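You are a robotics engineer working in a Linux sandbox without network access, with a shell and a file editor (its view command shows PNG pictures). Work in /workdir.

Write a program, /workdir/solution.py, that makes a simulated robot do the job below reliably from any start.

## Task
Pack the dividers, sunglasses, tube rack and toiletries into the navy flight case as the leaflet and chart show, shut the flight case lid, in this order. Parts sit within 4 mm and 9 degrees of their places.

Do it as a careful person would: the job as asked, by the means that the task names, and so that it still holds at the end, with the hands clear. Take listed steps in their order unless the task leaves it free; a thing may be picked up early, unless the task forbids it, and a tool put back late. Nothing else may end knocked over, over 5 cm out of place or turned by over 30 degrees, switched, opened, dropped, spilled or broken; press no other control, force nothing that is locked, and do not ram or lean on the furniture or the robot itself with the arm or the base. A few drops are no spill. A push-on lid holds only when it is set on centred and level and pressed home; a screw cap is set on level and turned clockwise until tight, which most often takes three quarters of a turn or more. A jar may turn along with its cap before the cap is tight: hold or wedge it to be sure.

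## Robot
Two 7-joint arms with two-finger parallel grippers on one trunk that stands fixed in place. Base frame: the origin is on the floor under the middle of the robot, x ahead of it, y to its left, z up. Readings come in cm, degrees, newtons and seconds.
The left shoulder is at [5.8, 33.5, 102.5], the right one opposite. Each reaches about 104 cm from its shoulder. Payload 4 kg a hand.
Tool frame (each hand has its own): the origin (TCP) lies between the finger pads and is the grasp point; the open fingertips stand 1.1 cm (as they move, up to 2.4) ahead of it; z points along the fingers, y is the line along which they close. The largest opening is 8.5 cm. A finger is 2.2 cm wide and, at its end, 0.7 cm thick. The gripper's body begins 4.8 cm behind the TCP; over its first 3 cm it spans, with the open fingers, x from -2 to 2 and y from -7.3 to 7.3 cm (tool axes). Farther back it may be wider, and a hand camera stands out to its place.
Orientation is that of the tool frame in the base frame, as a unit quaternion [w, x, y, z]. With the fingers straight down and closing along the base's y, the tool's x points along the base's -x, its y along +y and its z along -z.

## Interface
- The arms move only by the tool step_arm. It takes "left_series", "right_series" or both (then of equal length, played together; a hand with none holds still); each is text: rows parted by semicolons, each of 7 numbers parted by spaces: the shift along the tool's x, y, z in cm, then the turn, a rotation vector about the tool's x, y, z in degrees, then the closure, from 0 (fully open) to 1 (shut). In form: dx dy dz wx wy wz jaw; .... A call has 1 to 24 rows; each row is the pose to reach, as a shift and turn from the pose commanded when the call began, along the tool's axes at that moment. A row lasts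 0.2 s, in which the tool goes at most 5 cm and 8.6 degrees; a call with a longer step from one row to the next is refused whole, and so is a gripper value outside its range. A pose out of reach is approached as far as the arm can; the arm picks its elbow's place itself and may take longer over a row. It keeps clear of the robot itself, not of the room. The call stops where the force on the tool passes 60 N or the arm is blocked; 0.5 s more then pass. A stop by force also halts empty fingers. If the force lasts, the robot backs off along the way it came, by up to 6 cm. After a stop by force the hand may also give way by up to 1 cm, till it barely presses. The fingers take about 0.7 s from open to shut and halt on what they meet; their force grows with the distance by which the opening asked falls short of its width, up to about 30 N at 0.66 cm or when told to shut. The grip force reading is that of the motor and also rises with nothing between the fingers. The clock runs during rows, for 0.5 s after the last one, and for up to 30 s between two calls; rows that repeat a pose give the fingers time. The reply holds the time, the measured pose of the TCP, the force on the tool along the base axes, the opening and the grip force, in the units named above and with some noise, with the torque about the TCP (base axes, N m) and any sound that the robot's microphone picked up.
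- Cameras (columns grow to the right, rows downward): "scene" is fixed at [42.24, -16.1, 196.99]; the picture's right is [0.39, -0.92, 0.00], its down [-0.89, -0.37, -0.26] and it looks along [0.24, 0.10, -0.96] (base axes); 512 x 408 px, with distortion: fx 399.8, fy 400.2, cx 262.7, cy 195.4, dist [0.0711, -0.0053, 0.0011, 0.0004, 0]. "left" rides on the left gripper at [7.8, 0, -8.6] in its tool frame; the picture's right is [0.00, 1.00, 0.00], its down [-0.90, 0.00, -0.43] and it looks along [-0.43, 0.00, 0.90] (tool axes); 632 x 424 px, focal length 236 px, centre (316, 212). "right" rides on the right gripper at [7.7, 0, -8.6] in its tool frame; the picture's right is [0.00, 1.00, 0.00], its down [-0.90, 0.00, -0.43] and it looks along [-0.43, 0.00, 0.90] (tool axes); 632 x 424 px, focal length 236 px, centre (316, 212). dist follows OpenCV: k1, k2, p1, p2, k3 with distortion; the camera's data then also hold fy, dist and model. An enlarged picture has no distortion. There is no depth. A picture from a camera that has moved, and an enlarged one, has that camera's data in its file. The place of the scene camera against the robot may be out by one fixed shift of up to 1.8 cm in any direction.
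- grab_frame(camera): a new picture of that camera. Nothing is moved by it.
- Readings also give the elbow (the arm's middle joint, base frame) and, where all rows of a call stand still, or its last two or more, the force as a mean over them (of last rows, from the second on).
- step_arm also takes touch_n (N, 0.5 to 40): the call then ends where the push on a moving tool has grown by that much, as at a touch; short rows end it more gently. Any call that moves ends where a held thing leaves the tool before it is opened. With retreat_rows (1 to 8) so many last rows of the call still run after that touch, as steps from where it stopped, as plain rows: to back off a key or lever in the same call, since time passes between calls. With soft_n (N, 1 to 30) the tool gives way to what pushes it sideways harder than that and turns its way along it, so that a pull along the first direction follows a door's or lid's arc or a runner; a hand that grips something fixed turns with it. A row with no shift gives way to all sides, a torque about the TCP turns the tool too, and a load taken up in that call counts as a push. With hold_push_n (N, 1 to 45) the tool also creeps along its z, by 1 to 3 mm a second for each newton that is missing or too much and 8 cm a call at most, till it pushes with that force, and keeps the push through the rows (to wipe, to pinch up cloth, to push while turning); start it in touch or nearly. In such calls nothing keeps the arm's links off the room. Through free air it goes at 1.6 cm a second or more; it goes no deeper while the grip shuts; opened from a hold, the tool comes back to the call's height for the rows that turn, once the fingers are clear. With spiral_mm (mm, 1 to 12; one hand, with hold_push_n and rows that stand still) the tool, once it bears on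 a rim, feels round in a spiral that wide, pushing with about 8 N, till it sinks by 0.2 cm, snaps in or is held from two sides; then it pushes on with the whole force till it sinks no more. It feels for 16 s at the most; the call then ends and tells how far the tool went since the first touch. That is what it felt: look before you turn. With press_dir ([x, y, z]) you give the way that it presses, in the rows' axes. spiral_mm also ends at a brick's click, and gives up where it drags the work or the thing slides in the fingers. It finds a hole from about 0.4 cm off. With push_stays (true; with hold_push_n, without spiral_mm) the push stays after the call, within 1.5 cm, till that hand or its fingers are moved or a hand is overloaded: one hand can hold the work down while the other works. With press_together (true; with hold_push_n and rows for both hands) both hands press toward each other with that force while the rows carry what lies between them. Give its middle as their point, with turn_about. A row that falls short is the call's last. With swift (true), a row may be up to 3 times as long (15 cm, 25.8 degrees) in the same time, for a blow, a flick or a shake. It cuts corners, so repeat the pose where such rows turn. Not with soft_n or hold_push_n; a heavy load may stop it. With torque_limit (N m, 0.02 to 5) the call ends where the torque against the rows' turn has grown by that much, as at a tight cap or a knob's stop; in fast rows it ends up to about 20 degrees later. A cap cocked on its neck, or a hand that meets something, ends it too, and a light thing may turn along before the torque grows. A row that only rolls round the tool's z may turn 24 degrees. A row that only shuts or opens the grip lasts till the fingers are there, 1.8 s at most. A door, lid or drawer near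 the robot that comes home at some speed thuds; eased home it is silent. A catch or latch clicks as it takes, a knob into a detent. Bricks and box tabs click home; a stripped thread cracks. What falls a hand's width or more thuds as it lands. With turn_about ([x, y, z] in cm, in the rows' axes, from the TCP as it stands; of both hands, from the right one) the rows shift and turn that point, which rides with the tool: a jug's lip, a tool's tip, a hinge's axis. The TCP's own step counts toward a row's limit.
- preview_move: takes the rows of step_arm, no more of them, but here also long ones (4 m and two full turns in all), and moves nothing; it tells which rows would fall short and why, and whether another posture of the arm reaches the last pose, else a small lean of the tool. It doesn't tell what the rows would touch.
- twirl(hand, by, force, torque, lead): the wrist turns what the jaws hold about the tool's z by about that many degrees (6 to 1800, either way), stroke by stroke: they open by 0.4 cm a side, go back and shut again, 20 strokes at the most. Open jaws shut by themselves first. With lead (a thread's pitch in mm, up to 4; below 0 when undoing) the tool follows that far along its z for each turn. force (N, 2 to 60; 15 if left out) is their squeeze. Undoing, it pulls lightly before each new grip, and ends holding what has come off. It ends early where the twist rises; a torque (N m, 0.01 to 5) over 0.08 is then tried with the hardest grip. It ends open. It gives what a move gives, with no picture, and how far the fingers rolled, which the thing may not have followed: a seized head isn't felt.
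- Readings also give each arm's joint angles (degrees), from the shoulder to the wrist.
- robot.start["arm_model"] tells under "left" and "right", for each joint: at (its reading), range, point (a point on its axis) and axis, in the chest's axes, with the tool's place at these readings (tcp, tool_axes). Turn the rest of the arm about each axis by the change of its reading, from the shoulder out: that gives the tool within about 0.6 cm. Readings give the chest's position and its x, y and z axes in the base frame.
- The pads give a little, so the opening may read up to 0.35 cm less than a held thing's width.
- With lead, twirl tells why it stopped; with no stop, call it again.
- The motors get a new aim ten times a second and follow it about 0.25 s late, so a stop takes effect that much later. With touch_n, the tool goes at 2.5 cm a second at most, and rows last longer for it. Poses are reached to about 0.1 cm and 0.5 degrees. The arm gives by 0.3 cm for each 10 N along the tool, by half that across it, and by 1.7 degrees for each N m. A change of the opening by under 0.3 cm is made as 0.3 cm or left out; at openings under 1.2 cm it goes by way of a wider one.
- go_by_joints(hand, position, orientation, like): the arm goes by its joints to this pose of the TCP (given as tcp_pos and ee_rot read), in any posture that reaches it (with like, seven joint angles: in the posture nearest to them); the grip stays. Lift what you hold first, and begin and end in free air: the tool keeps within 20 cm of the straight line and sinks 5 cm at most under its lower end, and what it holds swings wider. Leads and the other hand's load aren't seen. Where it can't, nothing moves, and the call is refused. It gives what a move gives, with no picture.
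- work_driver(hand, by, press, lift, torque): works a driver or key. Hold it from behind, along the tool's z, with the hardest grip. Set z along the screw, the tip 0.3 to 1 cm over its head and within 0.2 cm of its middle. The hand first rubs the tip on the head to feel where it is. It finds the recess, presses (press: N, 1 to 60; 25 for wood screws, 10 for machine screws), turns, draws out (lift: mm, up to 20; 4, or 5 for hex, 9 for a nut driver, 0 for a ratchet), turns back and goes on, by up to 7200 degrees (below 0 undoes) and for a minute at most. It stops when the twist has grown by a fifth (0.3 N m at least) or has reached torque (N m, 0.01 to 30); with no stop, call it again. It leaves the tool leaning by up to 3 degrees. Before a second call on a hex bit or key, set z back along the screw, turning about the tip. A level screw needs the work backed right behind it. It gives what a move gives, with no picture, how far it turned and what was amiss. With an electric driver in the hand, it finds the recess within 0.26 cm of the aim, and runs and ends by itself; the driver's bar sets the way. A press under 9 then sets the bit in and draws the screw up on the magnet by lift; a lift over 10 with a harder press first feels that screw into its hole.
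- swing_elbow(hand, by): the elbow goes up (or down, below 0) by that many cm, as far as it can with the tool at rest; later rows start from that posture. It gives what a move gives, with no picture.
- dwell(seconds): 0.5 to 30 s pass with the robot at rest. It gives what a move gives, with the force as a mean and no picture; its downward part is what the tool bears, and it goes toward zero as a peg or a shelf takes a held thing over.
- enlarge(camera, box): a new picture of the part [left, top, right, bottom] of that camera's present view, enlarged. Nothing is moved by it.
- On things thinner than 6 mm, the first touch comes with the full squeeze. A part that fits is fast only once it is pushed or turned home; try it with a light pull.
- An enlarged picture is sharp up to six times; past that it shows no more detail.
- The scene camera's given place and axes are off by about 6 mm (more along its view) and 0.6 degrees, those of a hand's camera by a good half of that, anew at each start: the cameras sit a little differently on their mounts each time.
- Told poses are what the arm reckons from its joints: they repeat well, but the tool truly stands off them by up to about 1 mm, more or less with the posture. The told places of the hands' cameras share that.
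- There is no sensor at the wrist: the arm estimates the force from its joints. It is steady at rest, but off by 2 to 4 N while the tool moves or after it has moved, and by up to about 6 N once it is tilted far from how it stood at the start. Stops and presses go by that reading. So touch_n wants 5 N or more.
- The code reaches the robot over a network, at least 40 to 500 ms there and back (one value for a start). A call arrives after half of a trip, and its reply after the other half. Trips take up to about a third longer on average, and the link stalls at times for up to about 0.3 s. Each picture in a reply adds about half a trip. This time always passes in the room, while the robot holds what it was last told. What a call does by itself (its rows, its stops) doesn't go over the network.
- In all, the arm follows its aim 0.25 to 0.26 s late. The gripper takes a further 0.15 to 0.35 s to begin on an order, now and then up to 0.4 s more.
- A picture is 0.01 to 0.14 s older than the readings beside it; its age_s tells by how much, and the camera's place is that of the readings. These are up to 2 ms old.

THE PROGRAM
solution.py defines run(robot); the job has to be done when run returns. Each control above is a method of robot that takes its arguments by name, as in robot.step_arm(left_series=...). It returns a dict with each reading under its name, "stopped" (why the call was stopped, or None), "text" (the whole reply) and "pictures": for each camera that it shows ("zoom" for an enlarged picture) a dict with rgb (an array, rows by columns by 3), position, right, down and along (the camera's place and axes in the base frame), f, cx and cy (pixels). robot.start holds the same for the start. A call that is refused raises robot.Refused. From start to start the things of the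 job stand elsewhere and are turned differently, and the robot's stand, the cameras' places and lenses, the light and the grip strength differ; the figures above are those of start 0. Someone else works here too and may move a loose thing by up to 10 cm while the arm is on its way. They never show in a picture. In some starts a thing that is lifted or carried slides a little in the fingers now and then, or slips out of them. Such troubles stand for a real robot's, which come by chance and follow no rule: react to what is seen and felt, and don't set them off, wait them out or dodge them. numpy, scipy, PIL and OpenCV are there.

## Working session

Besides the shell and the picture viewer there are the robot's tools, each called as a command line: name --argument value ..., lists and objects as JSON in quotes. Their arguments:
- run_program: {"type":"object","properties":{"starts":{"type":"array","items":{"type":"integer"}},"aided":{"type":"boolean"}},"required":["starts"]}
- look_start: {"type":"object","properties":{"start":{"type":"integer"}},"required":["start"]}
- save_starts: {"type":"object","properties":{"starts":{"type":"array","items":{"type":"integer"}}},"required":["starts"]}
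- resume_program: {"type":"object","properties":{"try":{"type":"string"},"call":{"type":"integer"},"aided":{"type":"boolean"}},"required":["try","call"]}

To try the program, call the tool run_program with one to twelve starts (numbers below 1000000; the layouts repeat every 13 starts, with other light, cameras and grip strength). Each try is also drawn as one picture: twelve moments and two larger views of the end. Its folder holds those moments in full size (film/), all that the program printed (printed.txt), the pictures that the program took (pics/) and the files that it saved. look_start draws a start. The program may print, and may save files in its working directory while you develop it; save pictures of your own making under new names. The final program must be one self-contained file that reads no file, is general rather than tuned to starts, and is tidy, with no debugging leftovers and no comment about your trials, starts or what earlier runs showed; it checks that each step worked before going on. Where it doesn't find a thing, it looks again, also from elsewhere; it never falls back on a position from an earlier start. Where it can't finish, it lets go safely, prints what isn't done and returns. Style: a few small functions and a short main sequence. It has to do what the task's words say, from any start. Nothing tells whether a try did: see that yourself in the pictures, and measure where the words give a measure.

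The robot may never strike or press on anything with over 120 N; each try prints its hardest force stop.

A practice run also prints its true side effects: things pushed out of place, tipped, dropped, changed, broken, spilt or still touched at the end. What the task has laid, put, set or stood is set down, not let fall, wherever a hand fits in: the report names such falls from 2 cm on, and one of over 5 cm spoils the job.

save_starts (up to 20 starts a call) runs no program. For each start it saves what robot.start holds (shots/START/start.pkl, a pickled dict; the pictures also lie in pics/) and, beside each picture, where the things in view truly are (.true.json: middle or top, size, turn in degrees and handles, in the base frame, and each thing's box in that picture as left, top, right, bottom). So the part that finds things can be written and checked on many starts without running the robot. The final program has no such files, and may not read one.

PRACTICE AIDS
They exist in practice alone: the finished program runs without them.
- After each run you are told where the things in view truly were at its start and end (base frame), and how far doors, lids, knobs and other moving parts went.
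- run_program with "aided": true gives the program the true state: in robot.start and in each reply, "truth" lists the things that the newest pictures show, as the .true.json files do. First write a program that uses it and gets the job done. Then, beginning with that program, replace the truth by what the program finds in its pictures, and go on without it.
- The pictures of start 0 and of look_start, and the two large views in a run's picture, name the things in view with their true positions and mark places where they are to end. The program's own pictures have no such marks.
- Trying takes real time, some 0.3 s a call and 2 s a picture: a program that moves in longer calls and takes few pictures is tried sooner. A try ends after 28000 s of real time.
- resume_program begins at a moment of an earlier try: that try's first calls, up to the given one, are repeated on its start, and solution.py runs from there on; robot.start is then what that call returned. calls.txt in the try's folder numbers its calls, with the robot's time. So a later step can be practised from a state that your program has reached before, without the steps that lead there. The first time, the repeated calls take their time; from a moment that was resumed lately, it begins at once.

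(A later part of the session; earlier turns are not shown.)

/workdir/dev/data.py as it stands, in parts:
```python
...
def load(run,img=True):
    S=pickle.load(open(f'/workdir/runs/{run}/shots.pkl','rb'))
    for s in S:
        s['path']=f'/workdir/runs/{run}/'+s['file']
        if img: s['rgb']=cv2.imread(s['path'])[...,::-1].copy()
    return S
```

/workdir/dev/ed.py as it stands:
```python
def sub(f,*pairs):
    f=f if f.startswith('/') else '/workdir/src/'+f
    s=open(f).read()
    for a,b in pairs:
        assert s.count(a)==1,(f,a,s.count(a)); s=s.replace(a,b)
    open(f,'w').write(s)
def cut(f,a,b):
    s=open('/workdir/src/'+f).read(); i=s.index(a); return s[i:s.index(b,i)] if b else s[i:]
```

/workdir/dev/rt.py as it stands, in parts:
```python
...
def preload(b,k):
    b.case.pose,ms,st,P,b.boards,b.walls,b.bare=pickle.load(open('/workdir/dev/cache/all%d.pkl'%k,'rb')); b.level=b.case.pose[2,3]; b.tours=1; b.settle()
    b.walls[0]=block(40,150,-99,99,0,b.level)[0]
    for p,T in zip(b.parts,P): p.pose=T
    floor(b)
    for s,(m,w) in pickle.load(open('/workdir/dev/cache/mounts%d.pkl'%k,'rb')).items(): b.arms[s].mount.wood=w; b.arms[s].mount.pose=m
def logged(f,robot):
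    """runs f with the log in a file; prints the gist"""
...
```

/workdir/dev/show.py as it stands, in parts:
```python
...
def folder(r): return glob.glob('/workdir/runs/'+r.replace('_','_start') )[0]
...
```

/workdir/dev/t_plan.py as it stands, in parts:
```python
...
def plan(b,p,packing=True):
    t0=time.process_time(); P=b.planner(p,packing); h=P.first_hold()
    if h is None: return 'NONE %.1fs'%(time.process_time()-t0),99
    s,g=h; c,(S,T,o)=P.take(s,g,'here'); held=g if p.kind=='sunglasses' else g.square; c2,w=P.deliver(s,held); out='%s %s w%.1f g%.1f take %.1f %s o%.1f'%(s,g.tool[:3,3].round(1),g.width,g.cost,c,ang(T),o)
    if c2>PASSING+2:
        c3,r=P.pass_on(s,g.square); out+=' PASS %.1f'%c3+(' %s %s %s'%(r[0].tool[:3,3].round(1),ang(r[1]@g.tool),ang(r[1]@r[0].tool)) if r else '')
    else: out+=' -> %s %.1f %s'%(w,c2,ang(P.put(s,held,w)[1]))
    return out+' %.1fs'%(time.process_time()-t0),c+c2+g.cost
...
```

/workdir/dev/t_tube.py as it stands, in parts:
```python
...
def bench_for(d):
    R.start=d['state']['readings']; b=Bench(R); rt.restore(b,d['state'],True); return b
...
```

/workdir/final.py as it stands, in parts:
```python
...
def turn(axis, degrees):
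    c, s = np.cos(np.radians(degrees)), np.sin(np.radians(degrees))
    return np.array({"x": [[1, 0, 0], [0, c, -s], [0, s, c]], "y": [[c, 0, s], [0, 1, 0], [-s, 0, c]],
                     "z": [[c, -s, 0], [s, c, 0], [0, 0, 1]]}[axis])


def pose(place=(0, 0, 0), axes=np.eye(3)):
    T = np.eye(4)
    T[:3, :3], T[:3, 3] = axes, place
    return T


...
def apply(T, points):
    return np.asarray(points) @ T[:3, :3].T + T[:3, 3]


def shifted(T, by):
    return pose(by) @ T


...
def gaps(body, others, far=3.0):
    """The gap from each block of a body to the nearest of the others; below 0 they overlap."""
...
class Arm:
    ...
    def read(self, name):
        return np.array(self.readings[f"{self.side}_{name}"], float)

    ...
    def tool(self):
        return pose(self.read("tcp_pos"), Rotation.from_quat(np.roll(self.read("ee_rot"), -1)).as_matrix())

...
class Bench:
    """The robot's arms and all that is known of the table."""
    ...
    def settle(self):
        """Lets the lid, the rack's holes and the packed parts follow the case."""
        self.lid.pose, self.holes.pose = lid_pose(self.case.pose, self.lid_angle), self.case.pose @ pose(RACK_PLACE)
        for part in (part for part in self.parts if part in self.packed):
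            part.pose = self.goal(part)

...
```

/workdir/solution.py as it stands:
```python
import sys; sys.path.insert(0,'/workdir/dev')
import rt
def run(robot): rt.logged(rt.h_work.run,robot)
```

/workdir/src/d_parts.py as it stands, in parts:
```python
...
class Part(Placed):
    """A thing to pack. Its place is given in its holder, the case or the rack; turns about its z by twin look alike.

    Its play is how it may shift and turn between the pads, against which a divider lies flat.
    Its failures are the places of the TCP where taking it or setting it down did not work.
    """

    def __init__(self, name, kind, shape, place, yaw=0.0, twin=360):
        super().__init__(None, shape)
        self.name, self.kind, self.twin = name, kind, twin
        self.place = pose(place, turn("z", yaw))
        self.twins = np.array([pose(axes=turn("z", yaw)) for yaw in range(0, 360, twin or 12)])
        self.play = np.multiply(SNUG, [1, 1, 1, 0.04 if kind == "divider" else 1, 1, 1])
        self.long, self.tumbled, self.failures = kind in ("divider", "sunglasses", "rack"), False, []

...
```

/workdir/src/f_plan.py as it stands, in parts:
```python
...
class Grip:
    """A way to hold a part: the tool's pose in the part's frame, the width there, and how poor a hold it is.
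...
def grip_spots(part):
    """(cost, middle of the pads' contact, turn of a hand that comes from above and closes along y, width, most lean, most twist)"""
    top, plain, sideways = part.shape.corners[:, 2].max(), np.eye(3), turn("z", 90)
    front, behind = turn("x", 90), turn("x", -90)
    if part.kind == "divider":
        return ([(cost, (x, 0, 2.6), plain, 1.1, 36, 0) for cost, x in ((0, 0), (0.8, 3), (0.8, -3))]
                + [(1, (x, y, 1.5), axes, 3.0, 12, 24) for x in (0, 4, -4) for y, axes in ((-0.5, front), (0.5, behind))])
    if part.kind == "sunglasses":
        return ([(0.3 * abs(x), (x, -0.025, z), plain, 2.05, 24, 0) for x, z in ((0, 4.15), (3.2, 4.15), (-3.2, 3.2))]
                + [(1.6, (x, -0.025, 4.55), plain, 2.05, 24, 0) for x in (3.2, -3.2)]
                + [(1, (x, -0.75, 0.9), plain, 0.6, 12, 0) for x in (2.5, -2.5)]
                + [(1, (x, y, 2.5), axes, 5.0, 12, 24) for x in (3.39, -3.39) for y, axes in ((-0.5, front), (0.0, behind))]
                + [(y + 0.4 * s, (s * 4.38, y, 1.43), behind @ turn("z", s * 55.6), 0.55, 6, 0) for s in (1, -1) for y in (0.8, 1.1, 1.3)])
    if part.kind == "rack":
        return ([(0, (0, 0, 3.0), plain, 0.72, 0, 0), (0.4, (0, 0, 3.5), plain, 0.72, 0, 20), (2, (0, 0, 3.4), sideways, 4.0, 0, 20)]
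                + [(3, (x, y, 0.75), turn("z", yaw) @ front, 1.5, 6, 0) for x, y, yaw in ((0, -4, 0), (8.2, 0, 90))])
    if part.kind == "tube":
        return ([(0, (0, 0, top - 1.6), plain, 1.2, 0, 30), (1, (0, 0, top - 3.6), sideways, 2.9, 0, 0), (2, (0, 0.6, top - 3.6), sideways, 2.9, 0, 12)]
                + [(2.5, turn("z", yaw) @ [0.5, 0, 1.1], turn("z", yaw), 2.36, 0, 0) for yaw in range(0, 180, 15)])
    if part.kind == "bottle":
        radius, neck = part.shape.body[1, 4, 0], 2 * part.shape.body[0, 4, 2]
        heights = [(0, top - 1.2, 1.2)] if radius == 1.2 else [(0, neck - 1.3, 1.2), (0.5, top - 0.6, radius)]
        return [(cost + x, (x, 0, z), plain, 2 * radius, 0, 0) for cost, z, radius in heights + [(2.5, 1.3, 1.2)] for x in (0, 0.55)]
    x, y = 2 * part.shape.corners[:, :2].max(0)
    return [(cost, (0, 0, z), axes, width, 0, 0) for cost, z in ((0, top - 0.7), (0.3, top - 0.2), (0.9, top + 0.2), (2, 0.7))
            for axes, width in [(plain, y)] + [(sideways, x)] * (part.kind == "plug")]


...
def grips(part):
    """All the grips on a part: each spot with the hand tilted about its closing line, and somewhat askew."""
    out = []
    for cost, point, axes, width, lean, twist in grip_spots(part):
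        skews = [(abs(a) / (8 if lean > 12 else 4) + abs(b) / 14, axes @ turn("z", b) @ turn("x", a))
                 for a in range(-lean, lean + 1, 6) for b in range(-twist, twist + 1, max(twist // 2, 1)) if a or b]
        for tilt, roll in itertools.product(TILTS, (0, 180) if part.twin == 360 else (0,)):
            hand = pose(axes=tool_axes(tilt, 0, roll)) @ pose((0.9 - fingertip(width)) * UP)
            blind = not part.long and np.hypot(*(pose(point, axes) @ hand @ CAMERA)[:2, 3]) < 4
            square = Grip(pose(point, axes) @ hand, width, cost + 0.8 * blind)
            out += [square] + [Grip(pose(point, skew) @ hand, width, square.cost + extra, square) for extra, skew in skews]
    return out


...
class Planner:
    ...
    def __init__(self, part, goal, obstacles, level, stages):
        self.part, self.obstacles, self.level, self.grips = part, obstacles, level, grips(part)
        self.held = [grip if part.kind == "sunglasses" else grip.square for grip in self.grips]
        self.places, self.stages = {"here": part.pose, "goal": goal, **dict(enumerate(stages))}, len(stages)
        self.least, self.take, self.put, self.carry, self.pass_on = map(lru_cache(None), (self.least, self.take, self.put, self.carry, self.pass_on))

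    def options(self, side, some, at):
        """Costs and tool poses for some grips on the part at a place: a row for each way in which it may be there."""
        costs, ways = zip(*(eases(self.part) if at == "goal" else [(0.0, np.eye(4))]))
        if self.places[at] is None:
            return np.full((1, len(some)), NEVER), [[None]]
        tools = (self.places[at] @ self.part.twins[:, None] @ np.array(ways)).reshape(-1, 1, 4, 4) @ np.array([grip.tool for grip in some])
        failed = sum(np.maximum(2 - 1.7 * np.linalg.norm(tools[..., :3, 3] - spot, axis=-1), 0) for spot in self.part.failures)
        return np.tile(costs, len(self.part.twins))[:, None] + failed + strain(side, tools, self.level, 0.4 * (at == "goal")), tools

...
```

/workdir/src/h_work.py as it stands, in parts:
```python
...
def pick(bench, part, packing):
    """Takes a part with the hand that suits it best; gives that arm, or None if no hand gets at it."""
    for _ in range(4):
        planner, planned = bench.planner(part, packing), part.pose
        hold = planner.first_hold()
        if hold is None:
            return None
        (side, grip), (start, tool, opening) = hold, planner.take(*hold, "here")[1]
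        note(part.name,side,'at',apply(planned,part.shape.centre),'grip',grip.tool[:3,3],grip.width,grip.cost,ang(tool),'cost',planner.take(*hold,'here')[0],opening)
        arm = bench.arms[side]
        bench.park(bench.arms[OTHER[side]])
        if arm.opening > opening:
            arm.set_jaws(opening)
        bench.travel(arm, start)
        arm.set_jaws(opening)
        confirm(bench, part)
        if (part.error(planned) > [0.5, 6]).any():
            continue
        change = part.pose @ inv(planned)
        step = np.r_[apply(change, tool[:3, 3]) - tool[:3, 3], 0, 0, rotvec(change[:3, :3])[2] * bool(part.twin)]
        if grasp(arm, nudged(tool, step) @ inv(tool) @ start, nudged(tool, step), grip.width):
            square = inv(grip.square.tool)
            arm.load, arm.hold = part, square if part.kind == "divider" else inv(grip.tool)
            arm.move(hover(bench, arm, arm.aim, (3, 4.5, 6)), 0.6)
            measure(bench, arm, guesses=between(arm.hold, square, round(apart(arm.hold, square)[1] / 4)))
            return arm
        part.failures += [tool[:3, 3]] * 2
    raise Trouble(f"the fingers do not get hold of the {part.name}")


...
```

```bash
cd /workdir/dev; export OMP_NUM_THREADS=1 OPENBLAS_NUM_THREADS=1
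cat > t_sun.py <<'E'
from t_plan import *
for k in map(int,sys.argv[1:]):
    b=Bench(R); preload(b,k)
    for p in b.parts[:6]:
        if p.kind=='sunglasses': out,c=plan(b,p); print(k,p.name[:5],out,flush=True)
        b.packed.append(p); b.settle()
E
timeout 270 python t_sun.py 0 1 2 3 4 5 6 7 8 9 10 11 12 > sun_old.log
python - <<'E'
from ed import *
sub('f_plan.py',('''plain, 2.05, 24, 0) for x, z in ((0, 4.15)''','''plain, 2.05, 36, 0) for x, z in ((0, 4.15)'''),
('''    """All the grips on a part: each spot with the hand tilted about its closing line, and somewhat askew."""
''','''    """All the grips on a part: each spot with the hand tilted about its closing line, and somewhat askew.

    A hand that leans over sunglasses goes deeper, so that its higher pad still meets their temples.
    """
'''),
('''        skews = [(abs(a) / (8 if lean > 12 else 4) + abs(b) / 14, axes @ turn("z", b) @ turn("x", a))
''','''        sink = 0.02 * (part.kind == "sunglasses" and lean > 12)
        skews = [(abs(a) / (8 if lean > 12 else 4) + abs(b) / 14, sink * abs(a), axes @ turn("z", b) @ turn("x", a))
'''),
('''[Grip(pose(point, skew) @ hand, width, square.cost + extra, square) for extra, skew in skews]''','''[Grip(pose(point - deeper * UP, skew) @ hand, width + deeper, square.cost + extra, square) for extra, deeper, skew in skews]'''),
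('''        self.places, self.stages = {"here"''','''        self.failures = part.failures + [apply(part.pose, spot) for spot in part.misses]
        self.places, self.stages = {"here"'''),
('for spot in self.part.failures)','for spot in self.failures)'))
sub('d_parts.py',('''    Its failures are the places of the TCP where taking it or setting it down did not work.
''','''    Its failures are the places of the TCP where setting it down did not work; its misses, in its own frame, where taking it did not.
'''),('''self.long, self.tumbled, self.failures = kind in ("divider", "sunglasses", "rack"), False, []''','''self.long, self.tumbled, self.failures, self.misses = kind in ("divider", "sunglasses", "rack"), False, [], []'''))
sub('h_work.py',('part.failures += [tool[:3, 3]] * 2','part.misses += [grip.tool[:3, 3]] * 2'))
E
timeout 290 python t_sun.py 0 1 2 3 4 5 6 7 8 9 10 11 12 > sun_new.log; diff <(sed 's/ [0-9.]*s$//' sun_old.log) <(sed 's/ [0-9.]*s$//' sun_new.log) | grep '^[<>]' | sort -s -k2,2n -k3,3; wc -l sun_*.log
```

```text
< 0 white left [ 0.  -0.3  5.6] w2.0 g1.5 take 0.1 t12 h-9 r-99 o5.5 -> goal 2.3 t11 h0 r-89
> 0 white left [-0.2 -0.2  5.5] w2.2 g0.8 take 0.0 t10 h-62 r79 o4.5 -> goal 3.3 t9 h-53 r89
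< 0 yello left [ 0.6 -0.2  5.5] w2.0 g0.8 take 0.2 t22 h-42 r-11 o5.5 -> goal 2.6 t25 h77 r92
> 0 yello left [ 0.6 -0.2  5.4] w2.2 g0.8 take 0.2 t22 h-42 r-11 o4.5 -> goal 2.8 t25 h77 r92
< 2 green left [ 0.  -0.2  5.7] w2.0 g0.8 take 0.0 t7 h-1 r-90 o4.3 -> goal 1.2 t6 h0 r-90
> 2 green left [ 0.  -0.2  5.6] w2.2 g0.8 take 0.0 t7 h-1 r-90 o4.5 -> goal 1.5 t6 h0 r-90
< 2 white left [ 0.  -0.3  5.6] w2.0 g1.5 take 0.5 t12 h-4 r-95 o3.5 -> goal 2.3 t12 h0 r-90
> 2 white left [ 0.  -0.3  5.4] w2.3 g1.5 take 0.7 t12 h-4 r-95 o3.3 -> goal 2.8 t12 h0 r-90
< 2 yello left [1.3 0.1 5. ] w2.0 g0.8 take 1.2 t50 h-47 r129 o5.5 -> 3 8.8 t55 h-40 r126
> 2 yello left [1.3 0.1 4.9] w2.2 g0.8 take 1.2 t50 h-47 r129 o5.7 -> 3 9.1 t55 h-40 r126
< 3 white left [ 0.  -0.3  5.6] w2.0 g1.5 take 0.5 t12 h-2 r-92 o3.5 -> goal 2.3 t12 h0 r-89
> 3 white left [ 0.  -0.3  5.4] w2.3 g1.5 take 0.2 t12 h-2 r-92 o3.8 -> goal 2.8 t12 h0 r-89
< 4 white left [ 0.  -0.2  5.7] w2.0 g0.8 take 0.2 t6 h4 r92 o4.3 -> goal 2.7 t6 h0 r90
> 4 white left [ 0.  -0.2  5.6] w2.2 g0.8 take 0.1 t6 h4 r-87 o3.7 -> goal 3.1 t6 h0 r-89
< 4 yello left [ 2.8 -1.5  2.2] w5.0 g2.7 take 3.6 t34 h-55 r-55 o8.5 PASS 12.9 [-3.6 -0.   4.7] t70 h-119 r139 t44 h0 r0
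> 4 yello left [ 2.8 -1.5  2.2] w5.0 g2.7 take 3.6 t34 h-55 r-55 o8.5 PASS 14.0 [-3.6 -0.   4.7] t70 h-119 r139 t44 h0 r0
< 5 white left [ 0.  -0.3  5.6] w2.0 g1.5 take 0.1 t12 h2 r-88 o5.5 -> goal 2.3 t12 h0 r-90
> 5 white left [-0.2 -0.2  5.5] w2.2 g0.8 take 0.0 t10 h-47 r90 o4.5 -> goal 3.3 t9 h-53 r89
< 5 yello left [-0.4  0.3  5.6] w2.0 g1.5 take 0.5 t20 h52 r91 o5.5 -> goal 3.4 t19 h-125 r-86
> 5 yello left [-0.4  0.3  5.3] w2.3 g1.5 take 0.5 t20 h52 r91 o4.6 -> goal 4.0 t19 h-125 r-86
< 6 white left [ 0.  -0.2  5.7] w2.0 g0.8 take 1.9 t7 h-5 r-97 o2.6 -> goal 3.1 t6 h0 r-89
> 6 white left [-0.2 -0.2  5.5] w2.2 g0.8 take 2.4 t10 h-54 r81 o2.8 -> goal 3.3 t9 h-53 r89
< 6 yello left [-0.6 -0.2  5.5] w2.0 g0.8 take 0.5 t21 h-43 r-61 o5.5 -> goal 2.6 t25 h-77 r-92
> 6 yello left [-0.6 -0.2  5.4] w2.2 g0.8 take 0.5 t21 h-43 r-61 o4.5 -> goal 2.8 t25 h-77 r-92
< 7 white left [ 0.  -0.2  5.7] w2.0 g0.8 take 0.1 t7 h5 r93 o4.3 -> goal 3.2 t6 h0 r90
> 7 white left [-0.2 -0.2  5.5] w2.2 g0.8 take 0.1 t10 h-44 r92 o3.7 -> goal 3.3 t10 h-53 r89
< 8 white left [ 0.  -0.5  5.6] w2.0 g2.2 take 0.3 t19 h-20 r-110 o5.5 -> goal 2.3 t18 h0 r-89
> 8 white left [ 0.  -0.5  5.2] w2.4 g2.2 take 0.3 t19 h-20 r-110 o4.7 -> goal 3.3 t18 h0 r-89
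< 9 white left [ 0.  -0.3  5.6] w2.0 g1.5 take 0.1 t11 h8 r-83 o5.5 -> goal 2.3 t12 h0 r-89
> 9 white left [-0.2 -0.2  5.5] w2.2 g0.8 take 0.0 t9 h-46 r95 o4.5 -> goal 3.3 t9 h-53 r89
< 9 yello left [ 0.  -0.5  5.6] w2.0 g2.2 take 0.7 t19 h-4 r85 o5.5 -> goal 2.6 t18 h0 r90
> 9 yello left [ 0.  -0.5  5.2] w2.4 g2.2 take 0.7 t19 h-4 r85 o4.7 -> goal 3.6 t18 h0 r90
< 10 white left [ 0.  -0.3  5.6] w2.0 g1.5 take 0.1 t13 h78 r-12 o5.5 -> goal 2.3 t12 h0 r-89
> 10 white left [ 0.  -0.3  5.4] w2.3 g1.5 take 0.1 t13 h78 r-12 o4.6 -> goal 2.8 t12 h0 r-89
< 10 yello left [-0.4  0.4  5.5] w2.0 g2.2 take 0.6 t24 h7 r60 o5.5 -> 0 5.3 t23 h-47 r5
> 10 yello left [-0.4  0.4  5.2] w2.4 g2.2 take 0.6 t24 h7 r60 o4.7 -> 0 5.3 t23 h-47 r5
< 11 white left [ 0.  -0.2  5.7] w2.0 g0.8 take 0.2 t6 h0 r-90 o3.5 -> goal 2.7 t6 h0 r-89
> 11 white left [ 0.  -0.2  5.6] w2.2 g0.8 take 0.4 t6 h0 r-90 o3.7 -> goal 3.1 t6 h0 r-89
< 11 yello left [ 0.2 -0.2  5.7] w2.0 g0.8 take 0.7 t10 h48 r-89 o4.3 -> goal 1.6 t10 h53 r-89
> 11 yello left [ 0.2 -0.2  5.5] w2.2 g0.8 take 0.7 t10 h48 r-89 o4.5 -> goal 2.0 t10 h53 r-89
< 12 green left [-0.2 -0.2  5.7] w2.0 g0.8 take 0.0 t10 h-32 r-77 o4.3 -> goal 1.6 t10 h-53 r-90
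> 12 green left [-0.4 -0.   5.6] w2.0 g0.0 take 0.1 t15 h-71 r-77 o4.3 -> goal 2.3 t16 h-89 r-90
< 12 white left [-3.2 -0.3  6. ] w2.0 g3.1 take 1.4 t13 h10 r-79 o3.0 -> goal 1.3 t12 h0 r-90
> 12 white left [-3.2 -0.3  5.8] w2.3 g3.1 take 1.4 t13 h10 r-79 o2.9 -> goal 1.8 t12 h0 r-90
  39 sun_new.log
  39 sun_old.log
  78 total
```

```bash
cd /workdir/dev; export OMP_NUM_THREADS=1 OPENBLAS_NUM_THREADS=1
python - <<'E'
from ed import *
sub('f_plan.py',('''        sink = 0.02 * (part.kind == "sunglasses" and lean > 12)
''',''),
('''sink * abs(a), axes''','''sink * abs(a) * (abs(a) > 12), axes'''),
('''its higher pad still meets their temples.
    """
    out = []
''','''its higher pad still meets their temples.
    """
    out, sink = [], 0.02 * (part.kind == "sunglasses")
'''),('A hand that leans over sunglasses','A hand that leans far over sunglasses'))
E
timeout 290 python t_sun.py 0 1 2 3 4 5 6 7 8 9 10 11 12 > sun_new.log; diff <(sed 's/ [0-9.]*s$//' sun_old.log) <(sed 's/ [0-9.]*s$//' sun_new.log) | grep '^[<>]' | sort -s -k2,2n -k3,3
cat > t_x.py <<'E'
from t_tube import *
from t_plan import plan
for n in (33,37,41,44):
    d=pickle.load(open(folder('028_87')+'/d%03d.pkl'%n,'rb')); b=bench_for(d); p=b.parts[5]
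    if p.pose is not None: print(n,d['tag'],apply(p.pose,p.shape.centre),plan(b,p)[0],flush=True)
E
timeout 200 python t_x.py
```

```text
< 4 yello left [ 2.8 -1.5  2.2] w5.0 g2.7 take 3.6 t34 h-55 r-55 o8.5 PASS 12.9 [-3.6 -0.   4.7] t70 h-119 r139 t44 h0 r0
> 4 yello left [ 2.8 -1.5  2.2] w5.0 g2.7 take 3.6 t34 h-55 r-55 o8.5 PASS 14.0 [-3.6 -0.   4.7] t70 h-119 r139 t44 h0 r0
< 8 white left [ 0.  -0.5  5.6] w2.0 g2.2 take 0.3 t19 h-20 r-110 o5.5 -> goal 2.3 t18 h0 r-89
> 8 white left [ 0.  -0.5  5.2] w2.4 g2.2 take 0.3 t19 h-20 r-110 o4.7 -> goal 3.3 t18 h0 r-89
< 9 yello left [ 0.  -0.5  5.6] w2.0 g2.2 take 0.7 t19 h-4 r85 o5.5 -> goal 2.6 t18 h0 r90
> 9 yello left [ 0.  -0.5  5.2] w2.4 g2.2 take 0.7 t19 h-4 r85 o4.7 -> goal 3.6 t18 h0 r90
< 10 yello left [-0.4  0.4  5.5] w2.0 g2.2 take 0.6 t24 h7 r60 o5.5 -> 0 5.3 t23 h-47 r5
> 10 yello left [-0.4  0.4  5.2] w2.4 g2.2 take 0.6 t24 h7 r60 o4.7 -> 0 5.3 t23 h-47 r5
33 confirm [88.79 25.87 76.55] left [ 0.  -0.5  5.2] w2.4 g2.2 take 0.8 t19 h-4 r85 o4.7 -> goal 3.6 t18 h0 r89 3.8s
37 confirm [89.94 25.58 76.53] left [ 0.  -0.6  5.1] w2.5 g3.0 take 0.3 t25 h-3 r86 o6.0 -> goal 4.3 t24 h0 r89 4.3s
41 confirm [91.37 25.54 76.55] left [ 0.  -0.6  5.1] w2.5 g3.0 take 0.7 t25 h-2 r87 o6.0 -> goal 4.3 t24 h0 r89 3.9s
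```

```bash
cd /workdir/dev; export OMP_NUM_THREADS=1 OPENBLAS_NUM_THREADS=1
cat > t_x.py <<'E'
from t_tube import *
from t_plan import plan
d=pickle.load(open(folder('028_87')+'/d041.pkl','rb')); b=bench_for(d); p=b.parts[5]; T=p.pose
for dx in (1.3,2.3,3.3):
    p.pose=shifted(T,[dx,0,0]); print(apply(p.pose,p.shape.centre),round(gaps(p.body,b.boards).min(),1),plan(b,p)[0],flush=True)
E
timeout 200 python t_x.py; cat t_rand.py
cat > drv_six.py <<'E'
import sys; sys.path.insert(0,'/workdir/dev')
import rt
from h_work import *
old=Bench.__init__
def run(robot):
    real=rt.h_work.pack
    def pack(b,p):
        if p.kind=='rack': print('All is done up to the rack'); raise SystemExit
        real(b,p)
    rt.h_work.pack=pack
    def main(r):
        try: rt.h_work.run(r)
        except SystemExit: pass
    rt.logged(main,robot)
E
cp drv_six.py ../solution.py
```

```text
[92.67 25.54 76.55] 1.4 left [ 0.  -0.8  4.9] w2.6 g3.8 take 0.4 t31 h-2 r87 o6.2 -> 0 5.5 t29 h90 r180 6.6s
[93.67 25.54 76.55] 0.4 left [ 0.  -0.8  4.9] w2.6 g3.8 take 0.6 t31 h-2 r87 o4.9 -> 0 5.5 t29 h90 r180 6.1s
[94.67 25.54 76.55] -0.5 left [ 0.  -0.8  4.9] w2.6 g3.8 take 3.0 t31 h-2 r87 o3.6 -> 0 5.5 t29 h90 r180 6.5s
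"""t_rand.py mode seed count : random poses; prints those without a plan"""
from lay import *
def rests(p,rng):
    """a random stable pose on z=0"""
    h=ConvexHull(p.shape.corners); com=p.shape.centre*[1,1,.85 if p.kind=='tube' else 1]
    d=unit(rng.normal(size=3)); C=p.shape.corners-com
    from scipy.optimize import minimize
    for s in (.3,.15,.06,.02,.006):
        for _ in range(150):
            e=unit(d+s*rng.normal(size=3)*.5)
            if (C@e).max()<(C@d).max(): d=e
    Rm=Rotation.align_vectors([[0,0,-1]],[d])[0].as_matrix(); T=pose(axes=turn('z',rng.uniform(0,360))@Rm)@pose(-p.shape.centre)
    return raised(T,-apply(T,p.shape.corners)[:,2].min())
def case(mode,seed):
    rng=np.random.default_rng(seed); k=rng.integers(13); b=Bench(R); preload(b,k); i=rng.choice([0,1,2,3,4,5,6,6]+list(range(7,18))); p=b.parts[i]
    b.packed=b.parts[:i]; b.settle(); start=apply(p.pose,p.shape.centre); goal=apply(b.goal(p),p.shape.centre)
    for _ in range(3000):
        if mode=='far':
            T=pose(axes=turn('z',rng.uniform(0,360))) if p.kind!='sunglasses' or rng.random()<.6 else rests(p,rng)
            xy=np.r_[rng.uniform(84,96),rng.uniform(-40,40)]
        elif mode=='stand':
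            T=pose(axes=turn('z',rng.uniform(0,360))); xy=start[:2]+rng.normal(size=2)*7
        else:
            T=rests(p,rng); xy=(start+(goal-start)*rng.uniform(0,1))[:2]+rng.normal(size=2)*6
        T=shifted(T,[*xy,b.level]); c=apply(T,p.shape.corners)
        if c[:,0].min()<48 or abs(c[:,1]).max()>60 or xy[0]>96: continue
        if gaps(moved(T,p.shape.body),b.walls[2:]).min()<0: T=raised(T,.55 if mode!='fall' else 1.5)
        if gaps(moved(T,p.shape.body),b.things(p)).min()>(.3 if mode=='fall' else 1.2): break
    p.pose=T; return b,p,k
def decide(b,p):
    out,c=plan(b,p)
    if c!=99: return 'ok',out
    others=[o for o in b.to_pack if o is not p]; near=sorted(others,key=lambda o:gaps(p.body,o.body,30.).min())[:4]
    for a,o in itertools.product((LID_OPEN,LID_AJAR,0),[None]+near):
        if b.planner(p,False,a,o).first_hold() and (o is None and a!=LID_OPEN or o and b.planner(o,False,a).first_hold()): return 'lid%d%s'%(a,'+other' if o else ''),''
    return 'FAIL',''
if __name__=='__main__':
    import collections; S=collections.Counter(); ims=[]; mode=sys.argv[1]; t0=time.time()
    for seed in range(int(sys.argv[2]),int(sys.argv[2])+int(sys.argv[3])):
        b,p,k=case(mode,seed); r,out=decide(b,p); S[r]+=1
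        if r in('FAIL','lid0','lid0+other') or 'PASS inf' in out:
            print(seed,k,r,p.name,apply(p.pose,p.shape.centre).round(0),p.pose[2,:3].round(1),out[:60],flush=True)
            im=sketch(b,[p]); cv2.putText(im,'%d %s %s'%(seed,r,p.name),(4,16),0,.6,(0,0,0),2); ims.append(im)
    print(dict(S),'%.0fs'%(time.time()-t0))
    if ims: sheet(ims); os.rename('/workdir/v/a.png','/workdir/v/%s.png'%mode)
```

run_program --starts '[87,86,88]'

```text
start 87: the program ran to its end; ended at 559 s after 320 calls; force stops 0; side effects: none; picture: runs/029_start87/film.png
truly, at the start (base frame, cm): tan divider middle [55.0, 32.0, 76.1], turned -90.0 degrees; tan divider middle [60.1, 39.6, 76.1], turned 90.0 degrees; tan divider middle [51.1, 28.4, 75.5], turned -93.0 degrees; folded white sunglasses middle [76.2, 27.2, 77.1], turned -83.0 degrees; folded green sunglasses middle [73.1, 41.6, 76.8], turned 133.0 degrees; folded yellow sunglasses middle [88.7, 25.8, 76.5], turned -95.0 degrees; cream tube rack middle [71.5, -18.5, 76.0], turned 99.0 degrees; sun cream tube middle [54.0, -13.7, 78.4], turned 126.0 degrees; night cream tube middle [69.5, -28.6, 78.1], turned 82.0 degrees; foot cream tube middle [68.8, -34.6, 78.4], turned 107.0 degrees; face wash tube middle [73.9, -35.3, 78.1], turned 122.0 degrees; hand gel bottle middle [83.6, -39.2, 77.7], turned -4.0 degrees; perfume roller middle [64.6, -40.7, 77.6], turned -2.0 degrees; lip balm stick middle [90.3, -17.4, 77.2], turned 0.0 degrees; eye drop bottle middle [52.8, -41.6, 77.0], turned -69.0 degrees; mint tin middle [54.5, -24.5, 75.3], turned -105.0 degrees
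truly, at the end (base frame, cm): tan divider middle [70.6, 10.2, 76.0], turned -90.0 degrees; tan divider middle [74.2, 10.2, 76.0], turned 90.0 degrees; tan divider middle [67.0, 10.2, 76.0], turned 90.0 degrees; folded white sunglasses middle [76.2, 10.2, 77.0], turned -90.0 degrees; folded green sunglasses middle [72.4, 10.2, 77.0], turned -90.0 degrees; folded yellow sunglasses middle [68.8, 10.2, 77.0], turned -90.0 degrees; cream tube rack middle [71.5, -18.5, 76.0], turned 99.0 degrees; sun cream tube middle [54.0, -13.7, 78.4], turned 126.0 degrees; night cream tube middle [69.5, -28.6, 78.1], turned 82.0 degrees; foot cream tube middle [68.8, -34.6, 78.4], turned 107.0 degrees; face wash tube middle [73.9, -35.3, 78.1], turned 122.0 degrees; hand gel bottle middle [83.6, -39.2, 77.7], turned -4.0 degrees; perfume roller middle [64.6, -40.7, 77.6], turned -2.0 degrees; lip balm stick middle [90.3, -17.4, 77.2], turned 0.0 degrees; eye drop bottle middle [52.8, -41.6, 77.0], turned -69.0 degrees; mint tin middle [54.5, -24.5, 75.3], turned -105.0 degrees
All is done up to the rack caught 0 real 430 cpu 77 MB 262

start 86: the program ran to its end; ended at 488 s after 283 calls; force stops 0; side effects: none; picture: runs/029_start86/film.png
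truly, at the start (base frame, cm): tan divider middle [53.9, 28.3, 76.1], turned -91.0 degrees; tan divider middle [59.1, 28.2, 76.1], turned -91.0 degrees; tan divider middle [57.6, 16.9, 75.5], turned 3.0 degrees; folded white sunglasses middle [87.0, 24.6, 76.5], turned -111.0 degrees; folded green sunglasses middle [69.4, 28.0, 77.1], turned -91.0 degrees; folded yellow sunglasses middle [76.4, 33.5, 77.1], turned -92.0 degrees; cream tube rack middle [73.9, -21.4, 76.0], turned -92.0 degrees; sun cream tube middle [61.5, -41.9, 78.4], turned -147.0 degrees; night cream tube middle [70.5, -44.4, 78.1], turned -61.0 degrees; foot cream tube middle [86.7, -30.9, 78.4], turned -78.0 degrees; face wash tube middle [71.7, -52.2, 78.1], turned 85.0 degrees; hand gel bottle middle [52.1, -15.5, 77.7], turned -25.0 degrees; perfume roller middle [85.5, -38.4, 77.6], turned 157.0 degrees; lip balm stick middle [63.9, -48.8, 77.2], turned 114.0 degrees; eye drop bottle middle [53.9, -5.9, 77.0], turned -117.0 degrees; mint tin middle [56.5, -28.1, 75.3], turned -98.0 degrees
truly, at the end (base frame, cm): tan divider middle [67.0, 5.2, 76.0], turned 90.0 degrees; tan divider middle [70.5, 5.1, 76.0], turned -90.0 degrees; tan divider middle [74.2, 5.1, 76.0], turned -90.0 degrees; folded white sunglasses middle [76.1, 5.2, 77.1], turned -88.0 degrees; folded green sunglasses middle [72.5, 5.2, 77.0], turned -90.0 degrees; folded yellow sunglasses middle [68.8, 5.2, 77.0], turned -90.0 degrees; cream tube rack middle [73.9, -21.4, 76.0], turned -92.0 degrees; sun cream tube middle [61.5, -41.9, 78.4], turned -147.0 degrees; night cream tube middle [70.5, -44.4, 78.1], turned -61.0 degrees; foot cream tube middle [86.7, -30.9, 78.4], turned -78.0 degrees; face wash tube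 middle [71.7, -52.2, 78.1], turned 85.0 degrees; hand gel bottle middle [52.1, -15.5, 77.7], turned -25.0 degrees; perfume roller middle [85.5, -38.4, 77.6], turned 157.0 degrees; lip balm stick middle [63.9, -48.8, 77.2], turned 114.0 degrees; eye drop bottle middle [53.9, -5.9, 77.0], turned -117.0 degrees; mint tin middle [56.5, -28.1, 75.3], turned -98.0 degrees
All is done up to the rack caught 0 real 360 cpu 60 MB 260

start 88: the program ran to its end; ended at 487 s after 314 calls; force stops 0; side effects: none; picture: runs/029_start88/film.png
truly, at the start (base frame, cm): tan divider middle [52.1, 30.5, 76.1], turned 61.0 degrees; tan divider middle [60.2, 27.0, 76.1], turned -90.0 degrees; tan divider middle [54.8, 8.8, 75.5], turned 90.0 degrees; folded white sunglasses middle [71.8, 41.3, 76.5], turned -12.0 degrees; folded green sunglasses middle [70.3, 24.4, 77.1], turned 95.0 degrees; folded yellow sunglasses middle [89.9, 22.1, 76.5], turned 55.0 degrees; cream tube rack middle [73.7, -24.6, 76.0], turned -90.0 degrees; sun cream tube middle [68.4, -42.3, 78.4], turned 26.0 degrees; night cream tube middle [55.9, -32.3, 78.1], turned 52.0 degrees; foot cream tube middle [66.4, -48.8, 78.4], turned -140.0 degrees; face wash tube middle [84.6, -40.0, 78.1], turned -136.0 degrees; hand gel bottle middle [85.5, -47.2, 77.7], turned -166.0 degrees; perfume roller middle [72.3, -50.3, 77.6], turned 46.0 degrees; lip balm stick middle [94.2, -8.6, 77.2], turned 136.0 degrees; eye drop bottle middle [58.9, -27.0, 77.0], turned -164.0 degrees; mint tin middle [75.4, -36.7, 75.3], turned -5.0 degrees
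truly, at the end (base frame, cm): tan divider middle [70.6, 5.2, 76.0], turned 90.0 degrees; tan divider middle [67.0, 5.2, 76.0], turned 90.0 degrees; tan divider middle [74.2, 5.2, 76.0], turned 90.0 degrees; folded white sunglasses middle [76.1, 5.2, 77.0], turned -90.0 degrees; folded green sunglasses middle [72.4, 5.2, 77.0], turned -90.0 degrees; folded yellow sunglasses middle [68.9, 5.2, 77.0], turned -90.0 degrees; cream tube rack middle [73.7, -24.6, 76.0], turned -90.0 degrees; sun cream tube middle [68.4, -42.3, 78.4], turned 26.0 degrees; night cream tube middle [55.9, -32.3, 78.1], turned 52.0 degrees; foot cream tube middle [66.4, -48.8, 78.4], turned -140.0 degrees; face wash tube middle [84.6, -40.0, 78.1], turned -136.0 degrees; hand gel bottle middle [85.5, -47.2, 77.7], turned -166.0 degrees; perfume roller middle [72.3, -50.3, 77.6], turned 46.0 degrees; lip balm stick middle [94.2, -8.6, 77.2], turned 136.0 degrees; eye drop bottle middle [58.9, -27.0, 77.0], turned -164.0 degrees; mint tin middle [75.4, -36.7, 75.3], turned -5.0 degrees
All is done up to the rack caught 0 real 385 cpu 67 MB 262
```

```bash
cd /workdir/runs; for r in 029_start87 029_start88; do grep -A40 "^yellow" $r/log.txt | grep -v "measure\|route" | cut -c1-130 | head -14; done; grep -A9 "^white" 029_start86/log.txt | grep -v "measure\|route" | cut -c1-130 | head -8
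```

```text
yellow sunglasses left at [88.71 25.78 76.52] grip [ 0.   -0.5   5.25] 2.41 2.25 t19 h-5 r85 cost 0.78 4.7
  confirm 0.74 [0.12 0.26] #33@458
  gripped 2.31 of 2.41 44.7 [ 0.3  0.7 -0.4]
  put t17 h0 r90 ease 0.8 gap 0.17 reach 57.91
  down [ 0.01 -0.03  0.03] [-0.9 -0.2  0.9]
  confirm 0.68 [0.96 2.03] #38@500
  is off by 0.36 2.04
yellow sunglasses left at [69.12 10.16 76.94] grip [ 0.   -0.02  5.68] 2.05 0.0 t0 h-21 r-87 cost 2.6 2.6
  confirm 0.7 [0.13 1.64] #39@529
  gripped 2.06 of 2.05 44.7 [0.4 0.9 1.4]
  put t0 h-159 r-89 ease 0.4 gap 0.46 reach 67.78
  down [0.01 0.   0.01] [ 0.1 -0.2 -0.3]
  confirm 0.71 [0.49 1.46] #44@558
  is off by 0.06 2.12
yellow sunglasses left at [89.86 22.04 76.36] grip [-0.42  0.43  5.19] 2.41 2.25 t24 h6 r60 cost 0.5 4.7
  confirm 0.72 [0.1  1.42] #33@424
  gripped 2.32 of 2.41 30.2 [ 0.3 -2.4  1.8]
  put t24 h-50 r5 stage [63.61 47.31 79.19] gap 2.17 reach 55.29
  down [0.   0.01 0.17] [ 0.2 -0.6  6.7]
  confirm 0.71 [0.06 0.78] #37@452
yellow sunglasses left at [64.04 46.81 76.37] grip [ 0.   -0.02  5.68] 2.05 0.0 t0 h91 r0 cost 0.0 4.3
  confirm 0.72 [0.06 0.56] #38@458
  gripped 2.09 of 2.05 29.5 [ 3.7 -2.8 -1. ]
  put t1 h-13 r-90 ease 0.4 gap 0.4 reach 68.59
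  down [0.03 0.02 0.  ] [ 1.  -3.7  2.5]
  confirm 0.7 [0.56 1.47] #43@486
  is off by 0.13 0.56
All is done up to the rack
white sunglasses left at [86.95 24.61 76.57] grip [ 0.   -0.5   5.25] 2.41 2.25 t19 h-19 r-110 cost 0.23 4.7
  confirm 0.72 [0.13 0.46] #21@366
  gripped 2.32 of 2.41 32.7 [ 0.3 -0.3  1.3]
  put t17 h0 r-89 ease 0.8 gap 0.23 reach 66.75
  down [-0.01 -0.04 -0.03] [-0.9  1.6  1.8]
  confirm 0.68 [0.75 5.25] #26@404
```

```bash
cd /workdir/dev; export OMP_NUM_THREADS=1 OPENBLAS_NUM_THREADS=1; cat build.py; python build.py; wc -l ../final.py; cp ../final.py ../solution.py; python -c "import ast,sys; ast.parse(open('/workdir/solution.py').read()); print('ok')"
```

```text
"""joins the sources into the self-contained program"""
import re,pickle,sys,ast,numpy as np
def source(name): return open('/workdir/src/%s.py'%name).read()
def colours():
    names=re.search(r"COLOURS=(\[.*\])",source('b_colours')).group(1); names=eval(names)
    rows=sorted(pickle.load(open('/workdir/dev/colours.pkl','rb')),key=lambda r:names.index(r[0]))
    out=['# ---------------------------------------------------------------- colours','',
         "# Each colour against the table top, as a cloud in shades(): its weight, its mean, and the lower",
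         "# triangle of the Cholesky factor of its covariance.",'PALETTE = [']
    for name,share,mean,cov in rows:
        L=np.linalg.cholesky(cov)[np.tril_indices(3)]
        out.append('    ("%s", %g, (%s), (%s)),'%(name,round(share,3),', '.join('%.3f'%v for v in mean),', '.join('%.4f'%v for v in L)))
    assert list(dict.fromkeys(r[0] for r in rows))==names
    return '\n'.join(out+[']','COLOURS = list(dict.fromkeys(name for name, *_ in PALETTE))',''])
def strip(text):
    keep=[]
    for line in text.split('\n'):
        s=line.strip()
        if re.match(r'from [a-h]_\w+ import \*',s) or s.startswith(('note(','DEBUG(','before=','if colour_odds() is None')): continue
        keep.append(line)
    return '\n'.join(keep).strip('\n')+'\n'
parts=[strip(source('a_geometry')),colours()]+[strip(source(n)) for n in 'b_shapes c_vision d_parts e_arm f_plan g_bench h_work'.split()]
text='\n\n'.join(parts)
old='''    for name, share, mean, cov in colour_odds():
        off = grid - mean
        odds[COLOURS.index(name)] += share * (1 + (off @ np.linalg.inv(cov) * off).sum(1) / 8) ** -5.5 / np.sqrt(np.linalg.det(cov))
'''
new='''    for name, share, mean, (a, b, c, d, e, f) in PALETTE:
        off = np.linalg.solve([[a, 0, 0], [b, c, 0], [d, e, f]], (grid - mean).T)
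        odds[COLOURS.index(name)] += share * (1 + (off ** 2).sum(0) / 8) ** -5.5 / (a * c * f)
'''
assert text.count(old)==1; text=text.replace(old,new)
assert not re.search(r'\bnote\(|DEBUG|HOOK|\bang\(|pickle|open\(|colour_odds',text)
ast.parse(text); open(sys.argv[1] if sys.argv[1:] else '/workdir/final.py','w').write(text); print(len(text.split('\n')),'lines')
1816 lines
1815 ../final.py
ok
```

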